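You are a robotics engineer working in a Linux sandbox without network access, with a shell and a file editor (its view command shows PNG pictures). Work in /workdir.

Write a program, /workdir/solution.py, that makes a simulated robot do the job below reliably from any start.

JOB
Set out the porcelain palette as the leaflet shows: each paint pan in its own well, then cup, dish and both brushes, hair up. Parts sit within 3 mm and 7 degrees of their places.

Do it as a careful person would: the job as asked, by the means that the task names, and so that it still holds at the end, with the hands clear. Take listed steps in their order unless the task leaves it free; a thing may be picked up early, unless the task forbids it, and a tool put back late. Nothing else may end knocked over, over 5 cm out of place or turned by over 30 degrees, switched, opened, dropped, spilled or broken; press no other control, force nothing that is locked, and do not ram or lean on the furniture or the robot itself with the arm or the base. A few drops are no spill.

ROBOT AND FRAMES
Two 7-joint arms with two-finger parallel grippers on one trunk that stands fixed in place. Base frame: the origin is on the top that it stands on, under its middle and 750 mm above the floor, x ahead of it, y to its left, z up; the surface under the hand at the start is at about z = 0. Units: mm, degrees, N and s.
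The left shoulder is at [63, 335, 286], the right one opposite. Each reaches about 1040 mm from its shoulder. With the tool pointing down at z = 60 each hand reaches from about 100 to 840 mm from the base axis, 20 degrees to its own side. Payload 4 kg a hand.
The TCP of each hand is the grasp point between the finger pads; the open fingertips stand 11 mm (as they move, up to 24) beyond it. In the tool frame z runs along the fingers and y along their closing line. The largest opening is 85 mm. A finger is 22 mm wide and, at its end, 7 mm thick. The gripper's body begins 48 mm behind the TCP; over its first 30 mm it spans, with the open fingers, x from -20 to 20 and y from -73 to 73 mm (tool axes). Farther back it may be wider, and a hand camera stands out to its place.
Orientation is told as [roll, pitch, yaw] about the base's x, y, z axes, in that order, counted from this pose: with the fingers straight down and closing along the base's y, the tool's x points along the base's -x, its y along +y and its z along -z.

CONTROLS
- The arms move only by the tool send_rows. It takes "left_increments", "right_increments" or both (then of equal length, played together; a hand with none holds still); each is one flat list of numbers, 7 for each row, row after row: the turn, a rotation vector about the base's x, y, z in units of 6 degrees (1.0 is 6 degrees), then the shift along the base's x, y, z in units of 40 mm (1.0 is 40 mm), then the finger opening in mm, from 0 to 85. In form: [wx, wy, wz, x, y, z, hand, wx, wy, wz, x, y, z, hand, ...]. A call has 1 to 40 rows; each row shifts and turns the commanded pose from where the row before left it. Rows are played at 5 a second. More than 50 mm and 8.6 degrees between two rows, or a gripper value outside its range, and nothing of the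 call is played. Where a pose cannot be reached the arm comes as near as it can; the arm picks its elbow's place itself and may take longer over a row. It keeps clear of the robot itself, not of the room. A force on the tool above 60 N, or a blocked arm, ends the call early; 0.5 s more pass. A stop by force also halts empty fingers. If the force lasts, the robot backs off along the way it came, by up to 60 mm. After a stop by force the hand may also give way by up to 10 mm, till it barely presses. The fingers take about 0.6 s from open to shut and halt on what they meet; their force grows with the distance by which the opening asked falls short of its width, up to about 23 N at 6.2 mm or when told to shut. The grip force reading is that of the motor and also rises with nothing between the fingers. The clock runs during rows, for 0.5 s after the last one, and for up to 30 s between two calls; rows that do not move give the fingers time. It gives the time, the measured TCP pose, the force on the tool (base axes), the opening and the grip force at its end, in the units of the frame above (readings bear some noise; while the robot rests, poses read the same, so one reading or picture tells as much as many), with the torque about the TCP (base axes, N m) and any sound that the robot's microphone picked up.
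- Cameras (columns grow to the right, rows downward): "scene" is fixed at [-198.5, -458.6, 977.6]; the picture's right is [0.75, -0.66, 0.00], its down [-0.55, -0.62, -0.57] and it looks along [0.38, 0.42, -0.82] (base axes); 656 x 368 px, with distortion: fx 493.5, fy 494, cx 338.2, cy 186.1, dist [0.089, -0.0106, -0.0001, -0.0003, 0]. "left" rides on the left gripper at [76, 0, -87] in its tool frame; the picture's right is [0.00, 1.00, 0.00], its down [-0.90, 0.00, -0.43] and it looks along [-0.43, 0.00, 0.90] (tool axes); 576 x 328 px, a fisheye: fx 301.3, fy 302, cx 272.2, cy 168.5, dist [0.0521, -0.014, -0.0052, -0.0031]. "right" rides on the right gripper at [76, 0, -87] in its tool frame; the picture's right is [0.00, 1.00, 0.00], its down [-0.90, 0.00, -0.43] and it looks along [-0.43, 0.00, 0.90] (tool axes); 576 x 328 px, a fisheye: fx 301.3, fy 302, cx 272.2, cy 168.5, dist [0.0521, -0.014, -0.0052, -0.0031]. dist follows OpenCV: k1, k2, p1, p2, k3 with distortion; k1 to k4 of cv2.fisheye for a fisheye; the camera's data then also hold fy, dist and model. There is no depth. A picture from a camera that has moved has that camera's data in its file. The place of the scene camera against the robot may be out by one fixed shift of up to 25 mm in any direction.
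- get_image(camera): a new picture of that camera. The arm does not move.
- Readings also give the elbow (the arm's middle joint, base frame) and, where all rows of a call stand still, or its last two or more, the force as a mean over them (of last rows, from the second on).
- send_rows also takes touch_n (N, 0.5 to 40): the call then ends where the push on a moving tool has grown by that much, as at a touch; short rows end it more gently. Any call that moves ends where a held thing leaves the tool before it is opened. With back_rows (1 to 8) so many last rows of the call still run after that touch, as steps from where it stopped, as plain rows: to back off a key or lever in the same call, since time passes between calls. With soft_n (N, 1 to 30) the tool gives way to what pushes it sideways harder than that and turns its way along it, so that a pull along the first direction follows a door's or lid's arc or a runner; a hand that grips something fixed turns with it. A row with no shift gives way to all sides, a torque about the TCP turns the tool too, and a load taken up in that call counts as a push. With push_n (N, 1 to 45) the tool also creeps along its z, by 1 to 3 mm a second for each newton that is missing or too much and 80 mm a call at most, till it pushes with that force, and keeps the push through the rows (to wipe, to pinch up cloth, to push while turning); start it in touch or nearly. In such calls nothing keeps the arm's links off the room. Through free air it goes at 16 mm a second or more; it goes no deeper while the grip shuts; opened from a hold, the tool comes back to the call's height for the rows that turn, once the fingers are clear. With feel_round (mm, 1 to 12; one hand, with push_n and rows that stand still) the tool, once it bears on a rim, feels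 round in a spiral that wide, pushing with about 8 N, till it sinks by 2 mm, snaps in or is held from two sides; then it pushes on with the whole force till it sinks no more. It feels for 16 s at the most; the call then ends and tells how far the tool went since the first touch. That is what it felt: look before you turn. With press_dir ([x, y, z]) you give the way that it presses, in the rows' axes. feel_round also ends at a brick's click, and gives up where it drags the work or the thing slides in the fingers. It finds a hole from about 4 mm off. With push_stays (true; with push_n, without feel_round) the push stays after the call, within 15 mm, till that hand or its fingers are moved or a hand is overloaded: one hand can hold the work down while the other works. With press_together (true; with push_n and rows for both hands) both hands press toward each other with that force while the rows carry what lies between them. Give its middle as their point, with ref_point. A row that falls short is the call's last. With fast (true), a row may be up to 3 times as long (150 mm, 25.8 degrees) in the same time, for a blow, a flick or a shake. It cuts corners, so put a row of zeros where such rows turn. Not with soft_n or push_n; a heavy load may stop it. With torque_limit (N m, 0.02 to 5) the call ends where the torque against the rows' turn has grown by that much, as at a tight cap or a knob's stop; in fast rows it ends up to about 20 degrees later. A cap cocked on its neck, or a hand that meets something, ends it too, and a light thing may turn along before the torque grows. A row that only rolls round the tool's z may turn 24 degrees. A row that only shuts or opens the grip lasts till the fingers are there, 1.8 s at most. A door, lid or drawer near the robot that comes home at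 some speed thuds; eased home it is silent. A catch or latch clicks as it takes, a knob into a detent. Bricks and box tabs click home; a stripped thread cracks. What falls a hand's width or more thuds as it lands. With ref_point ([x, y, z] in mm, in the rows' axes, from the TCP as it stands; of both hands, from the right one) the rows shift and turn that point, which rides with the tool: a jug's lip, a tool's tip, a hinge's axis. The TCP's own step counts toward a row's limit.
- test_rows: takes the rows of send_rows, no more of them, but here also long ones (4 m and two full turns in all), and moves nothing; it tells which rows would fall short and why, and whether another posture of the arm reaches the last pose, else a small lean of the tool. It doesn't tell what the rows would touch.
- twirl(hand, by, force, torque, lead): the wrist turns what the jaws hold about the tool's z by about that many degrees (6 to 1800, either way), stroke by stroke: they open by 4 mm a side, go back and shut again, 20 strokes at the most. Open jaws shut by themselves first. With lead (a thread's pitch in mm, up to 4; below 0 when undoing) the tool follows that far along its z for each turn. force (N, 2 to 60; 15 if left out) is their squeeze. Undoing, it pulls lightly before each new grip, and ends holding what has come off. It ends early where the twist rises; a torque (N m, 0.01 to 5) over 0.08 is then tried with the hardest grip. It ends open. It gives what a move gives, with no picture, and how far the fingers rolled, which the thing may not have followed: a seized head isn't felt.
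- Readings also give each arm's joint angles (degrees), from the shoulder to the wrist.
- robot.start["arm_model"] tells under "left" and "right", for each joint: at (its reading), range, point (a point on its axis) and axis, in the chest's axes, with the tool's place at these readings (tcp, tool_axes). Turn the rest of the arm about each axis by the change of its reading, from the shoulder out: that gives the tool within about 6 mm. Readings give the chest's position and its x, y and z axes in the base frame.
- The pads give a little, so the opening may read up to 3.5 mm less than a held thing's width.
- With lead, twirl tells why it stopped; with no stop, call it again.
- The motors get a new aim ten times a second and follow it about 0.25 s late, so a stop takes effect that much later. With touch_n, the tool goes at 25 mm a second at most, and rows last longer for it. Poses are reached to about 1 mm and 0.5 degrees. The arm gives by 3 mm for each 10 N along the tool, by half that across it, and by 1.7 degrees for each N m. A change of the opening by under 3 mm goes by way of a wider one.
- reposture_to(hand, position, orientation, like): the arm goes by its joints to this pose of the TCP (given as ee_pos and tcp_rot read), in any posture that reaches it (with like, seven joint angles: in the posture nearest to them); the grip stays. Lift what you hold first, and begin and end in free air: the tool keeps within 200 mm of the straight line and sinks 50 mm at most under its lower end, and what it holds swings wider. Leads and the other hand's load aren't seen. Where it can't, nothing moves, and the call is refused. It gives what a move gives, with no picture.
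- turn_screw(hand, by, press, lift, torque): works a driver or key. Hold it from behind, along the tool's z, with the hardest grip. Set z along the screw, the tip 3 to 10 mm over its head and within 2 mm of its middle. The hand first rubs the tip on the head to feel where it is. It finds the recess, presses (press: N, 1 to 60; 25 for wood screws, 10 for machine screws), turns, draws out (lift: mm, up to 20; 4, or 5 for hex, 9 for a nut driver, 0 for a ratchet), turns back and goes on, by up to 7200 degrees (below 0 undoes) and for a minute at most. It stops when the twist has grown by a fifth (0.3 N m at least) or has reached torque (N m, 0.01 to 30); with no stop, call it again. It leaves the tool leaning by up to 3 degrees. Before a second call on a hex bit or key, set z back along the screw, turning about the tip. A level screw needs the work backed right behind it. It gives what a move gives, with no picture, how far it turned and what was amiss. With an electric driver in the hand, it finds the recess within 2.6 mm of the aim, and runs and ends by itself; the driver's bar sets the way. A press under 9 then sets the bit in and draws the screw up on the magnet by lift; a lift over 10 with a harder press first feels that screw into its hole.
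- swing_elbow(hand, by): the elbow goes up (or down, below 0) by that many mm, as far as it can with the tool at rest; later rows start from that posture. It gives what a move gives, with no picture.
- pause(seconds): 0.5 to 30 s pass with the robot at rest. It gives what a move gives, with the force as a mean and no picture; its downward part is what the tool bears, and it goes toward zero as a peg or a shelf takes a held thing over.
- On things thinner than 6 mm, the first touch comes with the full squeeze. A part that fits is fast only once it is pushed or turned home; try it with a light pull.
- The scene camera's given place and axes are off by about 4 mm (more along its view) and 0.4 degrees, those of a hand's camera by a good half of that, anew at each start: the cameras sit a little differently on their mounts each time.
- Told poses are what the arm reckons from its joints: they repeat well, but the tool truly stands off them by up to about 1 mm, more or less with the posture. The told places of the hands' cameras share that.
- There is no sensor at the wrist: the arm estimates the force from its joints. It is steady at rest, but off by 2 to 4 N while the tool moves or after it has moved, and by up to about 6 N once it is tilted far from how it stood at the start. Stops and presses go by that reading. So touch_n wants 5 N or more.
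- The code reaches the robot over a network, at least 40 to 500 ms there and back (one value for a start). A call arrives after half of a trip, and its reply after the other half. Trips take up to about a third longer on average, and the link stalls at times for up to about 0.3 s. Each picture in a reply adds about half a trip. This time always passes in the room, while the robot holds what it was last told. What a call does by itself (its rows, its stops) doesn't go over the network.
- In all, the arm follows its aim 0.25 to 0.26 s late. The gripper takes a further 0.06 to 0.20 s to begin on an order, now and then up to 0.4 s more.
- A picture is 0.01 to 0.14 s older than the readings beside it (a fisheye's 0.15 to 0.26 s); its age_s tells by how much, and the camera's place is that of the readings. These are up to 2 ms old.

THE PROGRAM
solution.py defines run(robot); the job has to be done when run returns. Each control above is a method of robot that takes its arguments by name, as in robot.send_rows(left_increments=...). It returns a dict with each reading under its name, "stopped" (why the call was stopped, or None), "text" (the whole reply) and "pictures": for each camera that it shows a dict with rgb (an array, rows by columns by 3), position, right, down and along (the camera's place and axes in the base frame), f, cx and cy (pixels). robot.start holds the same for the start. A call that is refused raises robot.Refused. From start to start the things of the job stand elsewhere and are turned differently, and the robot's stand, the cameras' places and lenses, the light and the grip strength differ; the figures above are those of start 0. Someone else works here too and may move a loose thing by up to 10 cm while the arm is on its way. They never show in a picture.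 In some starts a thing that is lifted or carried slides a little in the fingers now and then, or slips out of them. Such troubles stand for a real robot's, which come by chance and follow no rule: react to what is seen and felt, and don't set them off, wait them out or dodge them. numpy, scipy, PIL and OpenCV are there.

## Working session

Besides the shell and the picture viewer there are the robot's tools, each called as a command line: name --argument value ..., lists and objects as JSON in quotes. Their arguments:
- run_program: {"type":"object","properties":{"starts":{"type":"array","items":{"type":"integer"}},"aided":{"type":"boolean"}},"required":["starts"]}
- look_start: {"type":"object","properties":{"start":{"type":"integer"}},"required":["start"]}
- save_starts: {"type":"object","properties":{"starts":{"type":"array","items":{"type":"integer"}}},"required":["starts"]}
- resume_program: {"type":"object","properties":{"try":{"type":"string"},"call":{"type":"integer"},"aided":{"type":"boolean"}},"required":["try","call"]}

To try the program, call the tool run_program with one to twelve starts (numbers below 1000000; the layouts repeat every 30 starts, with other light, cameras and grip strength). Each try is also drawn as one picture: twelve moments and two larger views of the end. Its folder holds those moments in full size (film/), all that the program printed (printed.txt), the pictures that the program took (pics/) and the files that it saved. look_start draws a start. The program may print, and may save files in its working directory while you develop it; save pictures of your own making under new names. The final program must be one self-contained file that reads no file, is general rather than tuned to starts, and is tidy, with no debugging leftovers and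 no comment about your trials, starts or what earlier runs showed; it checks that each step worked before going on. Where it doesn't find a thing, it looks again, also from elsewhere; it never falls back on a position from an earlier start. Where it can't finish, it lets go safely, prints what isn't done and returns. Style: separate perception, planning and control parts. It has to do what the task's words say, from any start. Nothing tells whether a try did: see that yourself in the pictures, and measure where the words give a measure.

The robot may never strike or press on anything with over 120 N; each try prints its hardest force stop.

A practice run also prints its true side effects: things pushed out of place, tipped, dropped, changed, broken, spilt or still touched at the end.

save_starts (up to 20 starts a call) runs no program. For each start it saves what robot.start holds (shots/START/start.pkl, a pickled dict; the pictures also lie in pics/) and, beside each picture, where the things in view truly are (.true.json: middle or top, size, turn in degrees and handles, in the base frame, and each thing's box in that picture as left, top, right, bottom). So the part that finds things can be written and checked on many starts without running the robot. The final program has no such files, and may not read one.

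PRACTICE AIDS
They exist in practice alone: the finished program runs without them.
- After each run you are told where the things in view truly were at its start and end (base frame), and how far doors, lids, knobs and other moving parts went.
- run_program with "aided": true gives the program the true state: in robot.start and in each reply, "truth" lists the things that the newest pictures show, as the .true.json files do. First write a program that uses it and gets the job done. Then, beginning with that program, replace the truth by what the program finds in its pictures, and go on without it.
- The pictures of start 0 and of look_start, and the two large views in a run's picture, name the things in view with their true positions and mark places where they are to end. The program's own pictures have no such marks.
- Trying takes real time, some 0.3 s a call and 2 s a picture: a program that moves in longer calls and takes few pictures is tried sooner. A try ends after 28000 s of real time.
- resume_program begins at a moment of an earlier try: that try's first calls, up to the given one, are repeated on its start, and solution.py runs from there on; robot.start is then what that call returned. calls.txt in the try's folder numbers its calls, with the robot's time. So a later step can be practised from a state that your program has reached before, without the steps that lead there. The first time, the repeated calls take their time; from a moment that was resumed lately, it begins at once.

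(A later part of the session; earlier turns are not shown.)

View /workdir/view/a.png

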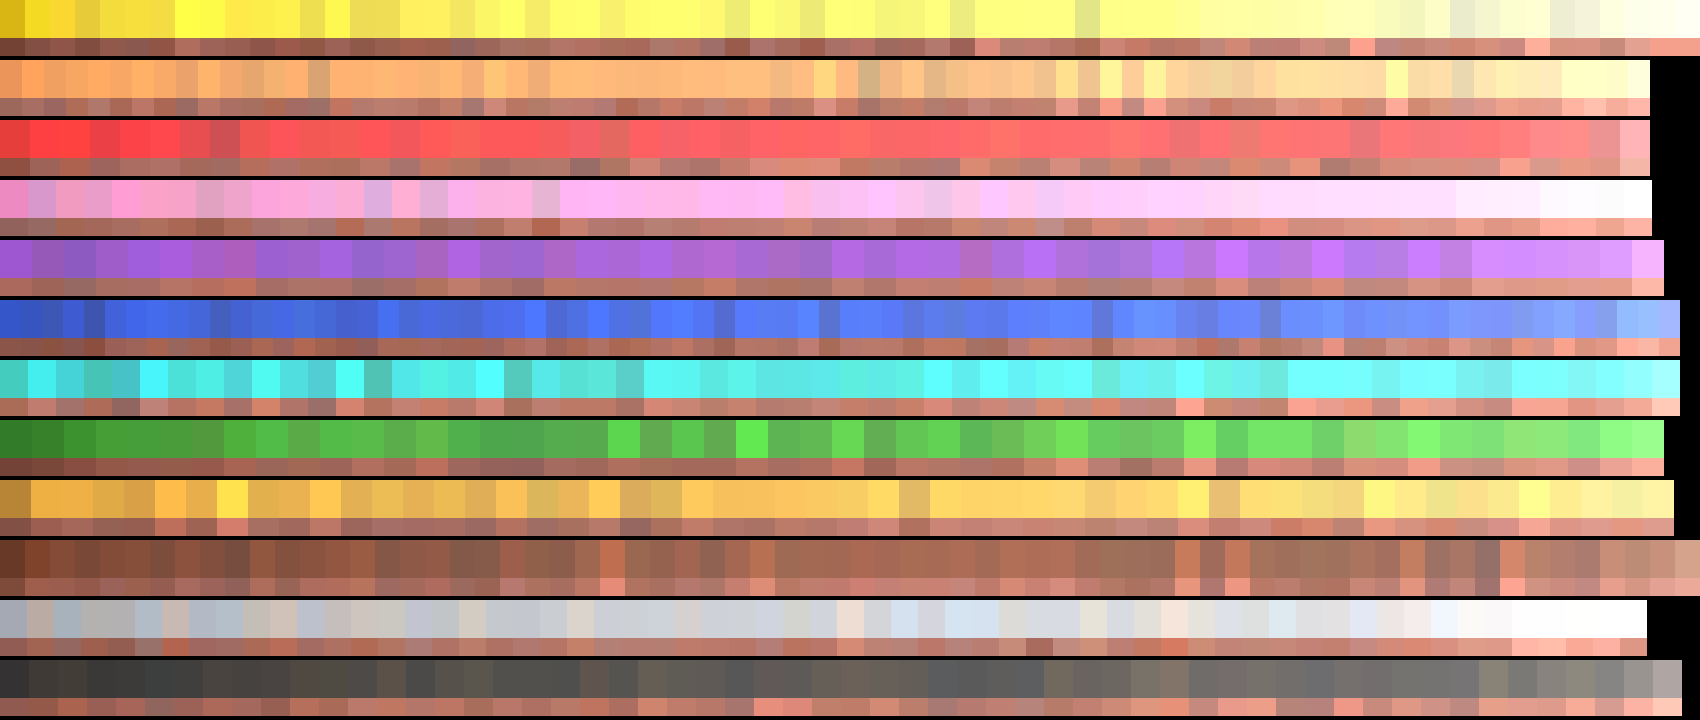

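```bash
cd /workdir && ls && cat src/00_head.py src/20_geometry.py && ls dev runs
```

```text
dev
pics
runs
shots
solution.py
src
start0
view
import itertools
import math

import cv2
import numpy as np
from scipy import ndimage
from scipy.optimize import linear_sum_assignment
from scipy.spatial.transform import Rotation

# ----------------------------------------------------------------------------
# Geometry: poses are 4 x 4 matrices, lengths mm, angles degrees
# ----------------------------------------------------------------------------

X, Y, Z = np.eye(3)
TOOL_DOWN = np.diag([-1.0, 1.0, -1.0, 1.0])


def make_pose(position=(0, 0, 0), axes=None):
    pose = np.eye(4)
    pose[:3, 3] = position
    if axes is not None:
        pose[:3, :3] = axes
    return pose


def shift(x=0.0, y=0.0, z=0.0):
    return make_pose((x, y, z))


def turn(rotation_vector):
    return make_pose(axes=cv2.Rodrigues(np.radians(np.asarray(rotation_vector, float)))[0])


def nudge(six):
    """The pose for a shift (first three numbers) and a rotation vector (last three)."""
    return shift(*six[:3]) @ turn(six[3:6])


def flat_pose(x, y, z, yaw):
    return shift(x, y, z) @ turn(Z * yaw)


def inverse(pose):
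    return make_pose(-pose[:3, :3].T @ pose[:3, 3], pose[:3, :3].T)


def carry(pose, points):
    return np.asarray(points, float) @ pose[:3, :3].T + pose[:3, 3]


def place_of(pose):
    return pose[:3, 3].copy()


def yaw_of(pose):
    return math.degrees(math.atan2(pose[1, 0], pose[0, 0]))


def turn_between(start, end):
    """The rotation vector, in base axes, that takes one pose's axes to another's."""
    return Rotation.from_matrix(end[:3, :3] @ start[:3, :3].T).as_rotvec(degrees=True)


def gap_between(first, second):
    return float(np.linalg.norm(first[:3, 3] - second[:3, 3]))


def angle_between(first, second):
    cosine = np.dot(first, second) / (np.linalg.norm(first) * np.linalg.norm(second))
    return math.degrees(math.acos(np.clip(cosine, -1, 1)))


def wrap(angle, period=360.0):
    return (angle + period / 2) % period - period / 2


def unit(vectors):
    vectors = np.asarray(vectors, float)
    return vectors / (np.linalg.norm(vectors, axis=-1, keepdims=True) + 1e-12)


class Box:
    """A solid block, given by two opposite corners in the frame of a pose."""

    def __init__(self, pose, low, high):
        low, high = np.asarray(low, float), np.asarray(high, float)
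        self.pose = pose @ shift(*(low + high) / 2)
        self.half = np.abs(high - low) / 2

    def local(self, points):
        return (np.asarray(points, float) - self.pose[:3, 3]) @ self.pose[:3, :3]

    def distance(self, points):
        """Distance of points from the block, below zero inside it."""
        excess = np.abs(self.local(points)) - self.half
        return np.linalg.norm(np.maximum(excess, 0), axis=-1) + np.minimum(excess.max(-1), 0)

    def hides(self, eye, points):
        """Whether the block lies between an eye and each of the points."""
        start = self.local(eye)
        way = self.local(points) - start
        way = np.where(np.abs(way) < 1e-9, 1e-9, way)
        first, second = (-self.half - start) / way, (self.half - start) / way
        enter, leave = np.minimum(first, second).max(-1), np.maximum(first, second).min(-1)
        return (enter < leave) & (enter < 1) & (leave > 0)


dev:
ba.py
cam.py
collect.py
colors.pkl
colors.py
explore_base.py
mont.py
sheet.py
truth.py

runs:
003_start3
004_start3
005_start3
006_start0
006_start1
006_start10
006_start11
006_start13
006_start14
006_start21
006_start24
006_start25
006_start29
006_start5
006_start8
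```

```bash
cd /workdir && cat dev/cam.py dev/sheet.py dev/truth.py dev/colors.py dev/collect.py dev/explore_base.py; cat dev/ba.py
```

```text
import json,cv2,numpy as np
class Cam:
    def __init__(s,j,rgb=None):
        s.pos=np.array(j['position'],float); M=np.array([j['right'],j['down'],j['along']],float).T
        u,_,vt=np.linalg.svd(M); s.R=u@vt; s.j=j; s.rgb=rgb
    def proj(s,P):
        q=(np.asarray(P,float)-s.pos)@s.R; j=s.j; k=j['dist']
        r=np.hypot(q[...,0],q[...,1])+1e-9; th=np.arctan2(r,q[...,2])
        td=th*(1+k[0]*th**2+k[1]*th**4+k[2]*th**6+k[3]*th**8)
        return np.stack([j['cx']+j['f']*td*q[...,0]/r,j['cy']+j['fy']*td*q[...,1]/r],-1)
def load(path):
    return Cam(json.load(open(path+'.json')),cv2.imread(path+'.png')[:,:,::-1].copy())
def ortho(c,org,yaw,z,hw,hh,res):
    xs=np.arange(-hw,hw+1e-6,res); ys=np.arange(hh,-hh-1e-6,-res); X,Y=np.meshgrid(xs,ys)
    a=np.radians(yaw); P=np.stack([org[0]+X*np.cos(a)-Y*np.sin(a),org[1]+X*np.sin(a)+Y*np.cos(a),0*X+z],-1)
    uv=c.proj(P).astype(np.float32)
    return cv2.remap(c.rgb,uv[...,0],uv[...,1],cv2.INTER_CUBIC)
import sys,cv2,numpy as np,glob,os
def sheet(ims,out,cols=3,scale=1.0,labels=None):
    ims=[cv2.resize(i,None,fx=scale,fy=scale,interpolation=cv2.INTER_CUBIC) if scale!=1 else i.copy() for i in ims]
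    h=max(i.shape[0] for i in ims); w=max(i.shape[1] for i in ims)
    rows=(len(ims)+cols-1)//cols
    S=np.zeros((rows*h,cols*w,3),np.uint8)
    for k,i in enumerate(ims):
        if labels: cv2.putText(i,str(labels[k]),(3,14),0,0.5,(0,0,0),3); cv2.putText(i,str(labels[k]),(3,14),0,0.5,(0,255,255),1)
        S[k//cols*h:k//cols*h+i.shape[0],k%cols*w:k%cols*w+i.shape[1]]=i
    cv2.imwrite(out,S)
if __name__=='__main__':
    out,cols,scale=sys.argv[1],int(sys.argv[2]),float(sys.argv[3])
    fs=sys.argv[4:]
    sheet([cv2.imread(f) for f in fs],out,cols,scale,[os.path.basename(f)[:-4] for f in fs])
import json,numpy as np
def truth(i):
    th={}
    for c in ('scene','left','right'):
        for t in json.load(open(f'/workdir/shots/{i%30}/pics/000_{c}.true.json'))['things']: th[t['name']]=t
    if i%30==29: th['black paint pan']=dict(name='black paint pan',centre=[138,251,8],yaw=56)
    return th
import sys,glob,pickle; sys.path.insert(0,'/workdir/dev')
from cam import *; from truth import truth
import re
N='yellow orange red pink purple blue teal green ochre brown grey black'.split()
S=[]
for d in sorted(glob.glob('/workdir/runs/006_start*')):
    i=int(d.split('start')[1]); th=truth(i)
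    for f in sorted(glob.glob(d+'/pics/*.png')):
        if 'scene' in f: continue
        c=load(f[:-4])
        for k,n in enumerate(N):
            t=th[n+' paint pan']; p=np.array([*t['centre'][:2],16.]); u,v=c.proj(p)
            if not(15<u<560 and 15<v<(200 if not 190<u<355 else 300)): continue
            dist=np.linalg.norm(p-c.pos); el=np.degrees(np.arccos((c.pos-p)[2]/dist))
            if el>48 or p[0]>540: continue
            o=ortho(c,p,t['yaw'],16,35,35,1).astype(float)
            paint=np.median(o[30:41,32:39].reshape(-1,3),0)
            ring=np.r_[o[:3].reshape(-1,3),o[-3:].reshape(-1,3),o[:,:3].reshape(-1,3),o[:,-3:].reshape(-1,3)]
            S.append((i,f,k,el,paint,np.median(ring,0)))
pickle.dump(S,open('/workdir/dev/colors.pkl','wb'))
im=np.zeros((12*60,1700,3),np.uint8)
for k in range(12):
    s=sorted([a for a in S if a[2]==k],key=lambda a:a[4].sum()/a[5].sum()*0+a[4].min())
    for j,a in enumerate(s):
        w=1700//len(s); im[k*60:k*60+38,j*w:j*w+w]=a[4][::-1]; im[k*60+38:k*60+56,j*w:j*w+w]=a[5][::-1]
    print(N[k],len(s),[(tuple(a[4].astype(int).tolist()),tuple(a[5].astype(int).tolist())) for a in s[::len(s)//3]][:3])
cv2.imwrite('/workdir/view/a.png',im)
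def tool(bearing,lean=0):
    return turn(Z*(bearing+180))@TOOL_DOWN@turn(Y*lean)
def run(robot):
    A={s:H(robot,s) for s in('left','right')}
    sg={'left':1,'right':-1}
    for s in sorted(A,key=lambda s:-sg[s]*A[s].p[1]):
        h=A[s]; h.go([h.p[0]-20,h.p[1],380]); h.go([400,sg[s]*330,420])
        R=tool(0)[:3,:3]
        o=robot.reposture_to(hand=s,position=[360,sg[s]*330,480],orientation=[0,0,180],like=[0,-5,0,85,0,100,0])
        h.p=np.array([360,sg[s]*330,480.]); h.R=R; print(o[s+'_joint angles'],o['time_s'])
    for s,h in A.items():
        k=sg[s]
        for x,y,z,b,l in((330,400,330,10,0),(500,340,330,0,0),(480,60,330,-20,0),(320,100,330,-40,0),(330,260,330,80,0)):
            h.go([x,k*y,z],tool(k*b,l)[:3,:3],hold=1); h.pic()
        h.go([360,k*330,480],tool(0)[:3,:3])
import numpy as np, time, pickle
from scipy.spatial.transform import Rotation as Rot
DOWN=np.diag([-1.,1,-1])
def rot(rpy): return Rot.from_euler('xyz',rpy,degrees=True).as_matrix()@DOWN
class H:
    def __init__(s,robot,side):
        s.r=robot; s.side=side; s.last=robot.start
        s.p=np.array(robot.start[side+'_ee_pos']); s.R=rot(robot.start[side+'_tcp_rot']); s.g=85
    def go(s,p,R=None,g=None,step=40,ang=8,hold=0,**kw):
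        p=np.array(p,float); R=s.R if R is None else R; g=s.g if g is None else g
        rv=Rot.from_matrix(R@s.R.T).as_rotvec(degrees=True); d=p-s.p
        n=max(1,int(np.ceil(max(np.linalg.norm(d)/step,np.linalg.norm(rv)/ang))))
        rows=[list(rv/n/6)+list(d/n/40)+[g]]*n+[[0]*6+[g]]*hold
        t=time.time()
        o=s.r.send_rows(**{s.side+'_increments':[float(v) for r in rows for v in r]},**kw)
        s.p,s.R,s.g=p,R,g; s.last=o
        print(s.side,n,'rows',o['time_s'],'want',p.round(1),'got',o[s.side+'_ee_pos'],o[s.side+'_tcp_rot'],o[s.side+'_joint angles'],'F',o[s.side+'_contact_force'],'w',o[s.side+'_grip_width'],o[s.side+'_gripper_force'],o['stopped'],list(o.get('pictures',{})),round(time.time()-t,2))
        return o
    def pic(s):
        return s.r.get_image(camera=s.side)
import sys,json,glob; sys.path.insert(0,'/workdir/dev')
exec(open('/workdir/src/00_head.py').read()+open('/workdir/src/20_geometry.py').read())
from cam import load
from scipy.optimize import least_squares
np.set_printoptions(suppress=True,precision=2,linewidth=200)
names=['top','px','x0','y1','y2','wx','wy','cx','cy','cr','dx','dy','dw','h1x','h2x','hy','hr1','hr2','hz','L','W']
v0=dict(top=14,px=41,x0=0,y1=-10,y2=-61,wx=22.4,wy=33.3,cx=-92,cy=51,cr=25.6,dx=-17,dy=51,dw=51.4,h1x=58,h2x=102,hy=51,hr1=4.7,hr2=4.7,hz=46,L=260,W=175)
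def model(v,eye):
    P=[];D=[];K=[]
    def rect(cx,cy,w,h,z,k,n=5):
        for d,a,b in((X,w,h),(-X,w,h),(Y,h,w),(-Y,h,w)):
            t=np.cross(Z,d); zz=z
            if k==1 and eye is not None and (eye-d*a/2)@d>0: zz=0
            for s in np.linspace(-b/2+3,b/2-3,n):
                P.append(np.array([cx,cy,zz])+d*a/2+t*s);D.append(d);K.append(k)
    def circ(cx,cy,r,z,k,n):
        for a in np.arange(n)*2*np.pi/n:
            d=np.array([np.cos(a),np.sin(a),0]);P.append(np.array([cx,cy,z])+d*r);D.append(d);K.append(k)
    for i in range(6):
        for y in(v['y1'],v['y2']): rect(v['x0']+(i-2.5)*v['px'],y,v['wx'],v['wy'],v['top'],0)
    rect(v['dx'],v['dy'],v['dw'],v['dw'],v['top'],0,10); circ(v['cx'],v['cy'],v['cr'],v['top'],0,32)
    circ(v['h1x'],v['hy'],v['hr1'],v['hz'],2,16);circ(v['h2x'],v['hy'],v['hr2'],v['hz'],2,16)
    rect(0,0,v['L'],v['W'],v['top'],1,30)
    return np.array(P),np.array(D),np.array(K)
def proj(c,pose,P):
    c.pos=pose[:3,3]; c.R=pose[:3,:3]; return c.proj(P)
groups=[(['runs/004_start3/pics/%03d_left'%n for n in (8,11,13,16,18,21,23,26,28,31,33)]),(['runs/005_start3/pics/%03d_right'%n for n in (30,32,34,37,39,41)])]
cams=[]
for g,fs in enumerate(groups):
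    for f in fs:
        c=load(f); c.told=make_pose(c.pos,c.R); c.g=g; c.f=c.rgb.astype(np.float32); cams.append(c)
nv=len(names); x=np.r_[[v0[n] for n in names],0,0,0,0,np.zeros(12),np.zeros(3),np.zeros(6*len(cams))]
def unpack(x):
    v=dict(zip(names,x[:nv])); pal=flat_pose(388+x[nv],62+x[nv+1],x[nv+2],-91+x[nv+3])
    poses=[inverse(pal)@c.told@nudge(x[nv+4+6*c.g:][:6])@nudge(x[nv+19+6*i:][:6]) for i,c in enumerate(cams)]
    return v,poses,x[nv+16:nv+19]
sig=np.r_[np.full(nv,50.),10,10,0.3,5,[2,2,2,.3,.3,.3]*2,[1,1,1],[.4,.4,.4,.08,.08,.08]*len(cams)]; sig[[0,nv-2,nv-1]]=0.01
xp=x.copy()
for rng in (7,7,4,2.5,2,2):
    v,poses,b=unpack(x); obs=[]
    for c,pose in zip(cams,poses):
        eye=pose[:3,3]; P,D,K=model(v,eye); uv=proj(c,pose,P); t=unit(proj(c,pose,P+np.cross(Z,D)*.5)-uv); n=np.c_[t[:,1],-t[:,0]]
        n*=np.sign(((proj(c,pose,P+D*.5)-uv)*n).sum(1))[:,None]
        s=np.arange(-rng-1,rng+1.01,.25); prof=0
        for o in(-1,0,1):
            q=(uv[:,None]+s[None,:,None]*n[:,None]+o*t[:,None]).astype(np.float32); prof=prof+cv2.remap(c.f,q[...,0],q[...,1],cv2.INTER_CUBIC)/3
        lum=prof.mean(2); ch=-prof[...,2]
        val=np.where((K==1)[:,None],ch,lum); g=ndimage.gaussian_filter1d(val,2,axis=1,order=1)*4
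        k=np.argmax(g[:,4:-4],1)+4; i=np.arange(len(k)); a,m,d=g[i,k-1],g[i,k],g[i,k+1]
        off=s[k]+.25*.5*(a-d)/np.minimum(a-2*m+d,-1e-6)
        ok=(m>5)&(m>=a)&(m>=d)&(uv>8).all(1)&(uv<[568,320]).all(1)&((lum.min(1)>75)|(K==2)|((K==1)&(lum.min(1)>50)))
        obs.append((eye,ok,uv+n*off[:,None],n))
    def res(x):
        v,poses,b=unpack(x); r=[]
        P0,D,K=model(v,None)
        for c,pose,(eye,ok,q,n) in zip(cams,poses,obs):
            P=P0.copy(); P[(K==1)&(((eye-P)*D).sum(1)>0),2]=0
            r.append((((proj(c,pose,P)-q)*n).sum(1)+b[K])[ok]/0.25)
        r=np.concatenate(r); r=np.sign(r)*np.sqrt(2*np.log1p(r*r/2))
        return np.r_[r*0.5,(x-xp)/sig]
    sol=least_squares(res,x,max_nfev=8,x_scale=np.minimum(sig,2)); x=sol.x
    print(rng,len(sol.fun),np.median(np.abs(sol.fun[:-len(x)]))*.5)
v,poses,b=unpack(x); print({k:round(float(a),2) for k,a in v.items()}); print('pal',x[nv:nv+4],'mount',x[nv+4:nv+10],x[nv+10:nv+16],'bias',b); print(x[nv+19:].reshape(-1,6))
import pickle
from sheet import sheet
ims=[]
for i in (2,5,11,15):
    c=cams[i]; P,D,K=model(v,poses[i][:3,3]); uv=proj(c,poses[i],P)
    im=cv2.resize(c.rgb[:,:,::-1],None,fx=1.5,fy=1.5,interpolation=cv2.INTER_CUBIC)
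    for p in uv: cv2.circle(im,tuple(int(round(a*16)) for a in (p+.5)*1.5-.5),14,(255,0,0),-1,16,4)
    ims.append(im)
sheet(ims,'/workdir/view/a.png',2)
```

```bash
cd /workdir && ls runs/006_start0/pics runs/005_start3/pics | head -80; python3 dev/sheet.py view/a.png 3 1.0 $(ls runs/006_start0/pics/*.png | grep -v scene | tail -10); cat shots/0/pics/000_scene.true.json | head -c 1800
```

```text
runs/005_start3/pics:
000_left.json
000_left.png
000_right.json
000_right.png
000_scene.json
000_scene.png
020_right.json
020_right.png
022_right.json
022_right.png
025_right.json
025_right.png
027_right.json
027_right.png
030_right.json
030_right.png
032_right.json
032_right.png
034_right.json
034_right.png
037_right.json
037_right.png
039_right.json
039_right.png
041_right.json
041_right.png
042_scene.json
042_scene.png

runs/006_start0/pics:
000_left.json
000_left.png
000_right.json
000_right.png
000_scene.json
000_scene.png
010_left.json
010_left.png
012_left.json
012_left.png
015_left.json
015_left.png
017_left.json
017_left.png
020_left.json
020_left.png
024_right.json
024_right.png
026_right.json
026_right.png
029_right.json
029_right.png
031_right.json
031_right.png
034_right.json
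034_right.png
{"time_s": 0.0, "things": [{"name": "porcelain palette", "centre": [374.0, -24.0, 23.0], "size": [260.0, 175.0, 46.0], "yaw": 75.0, "tilt": 0, "foot_top_z": [0.0, 46.0], "box": [337, 129, 418, 239]}, {"name": "yellow paint pan", "centre": [134.0, -196.0, 8.0], "size": [21.0, 32.0, 16.0], "yaw": -58.0, "tilt": 0, "foot_top_z": [0.0, 16.0], "box": [364, 284, 378, 303]}, {"name": "orange paint pan", "centre": [180.0, 78.0, 8.0], "size": [21.0, 32.0, 16.0], "yaw": 158.0, "tilt": 0, "foot_top_z": [0.0, 16.0], "box": [298, 190, 310, 206]}, {"name": "red paint pan", "centre": [224.0, -80.0, 8.0], "size": [21.0, 32.0, 16.0], "yaw": 33.0, "tilt": 0, "foot_top_z": [0.0, 16.0], "box": [356, 225, 371, 238]}, {"name": "pink paint pan", "centre": [434.0, 258.0, 8.0], "size": [21.0, 32.0, 16.0], "yaw": 6.0, "tilt": 0, "foot_top_z": [0.0, 16.0], "box": [328, 98, 341, 112]}, {"name": "purple paint pan", "centre": [272.0, 207.0, 8.0], "size": [21.0, 32.0, 16.0], "yaw": -92.0, "tilt": 0, "foot_top_z": [0.0, 16.0], "box": [292, 139, 308, 154]}, {"name": "blue paint pan", "centre": [357.0, -258.0, 8.0], "size": [21.0, 32.0, 16.0], "yaw": -115.0, "tilt": 0, "foot_top_z": [0.0, 16.0]}, {"name": "teal paint pan", "centre": [396.0, 193.0, 8.0], "size": [21.0, 32.0, 16.0], "yaw": 62.0, "tilt": 0, "foot_top_z": [0.0, 16.0], "box": [333, 120, 347, 131]}, {"name": "green paint pan", "centre": [443.0, -467.0, 8.0], "size": [21.0, 32.0, 16.0], "yaw": 114.0, "tilt": 0, "foot_top_z": [0.0, 16.0], "box": [563, 284, 579, 304]}, {"name": "ochre paint pan", "centre": [224.0, -169.0, 8.0], "size": [21.0, 32.0, 16.0], "yaw": 96.0, "tilt": 0, "foot_top_z": [0.0, 16.0], "box": [383, 249, 400, 267]}, {"name": "brown paint pan", "centre": [439.0, -212.0, 8.0], "size": [21.0, 32.0, 16.0], "yaw": 144.0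, "tilt": 0,
```

View /workdir/view/a.png

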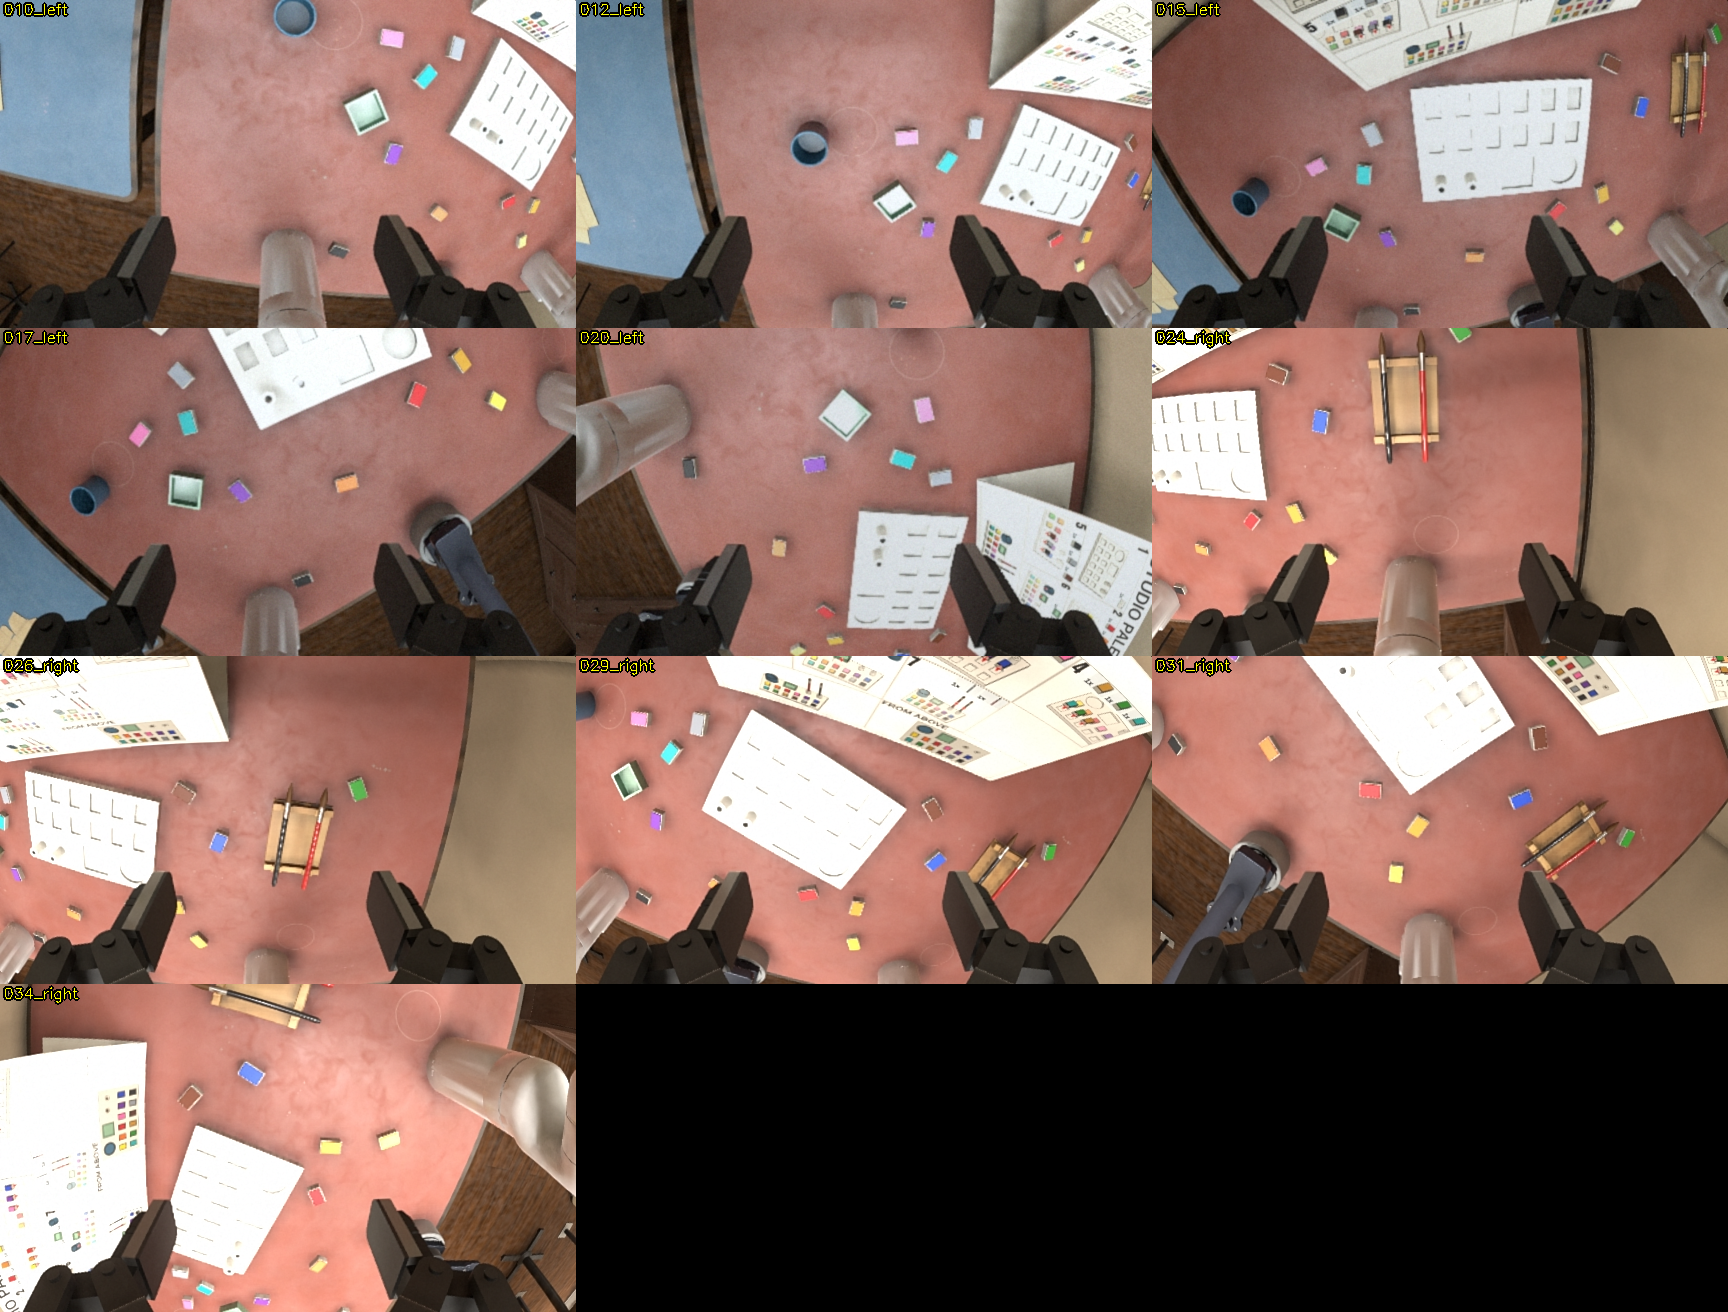

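View /workdir/start0/pics/000_scene.png

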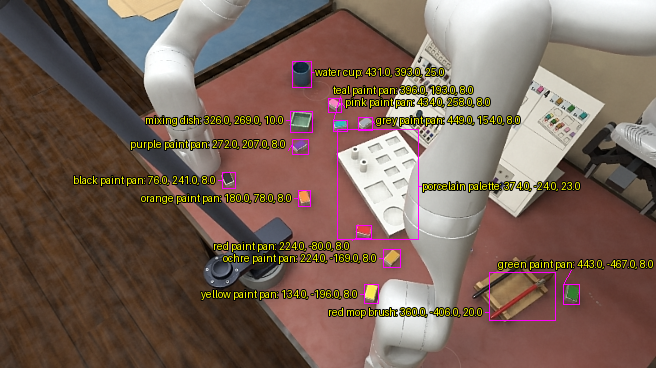

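```bash
cd /workdir && python3 dev/sheet.py view/a.png 3 1.0 $(ls runs/005_start3/pics/*right.png | tail -10 | head -9)
```

```text
(no output)
```

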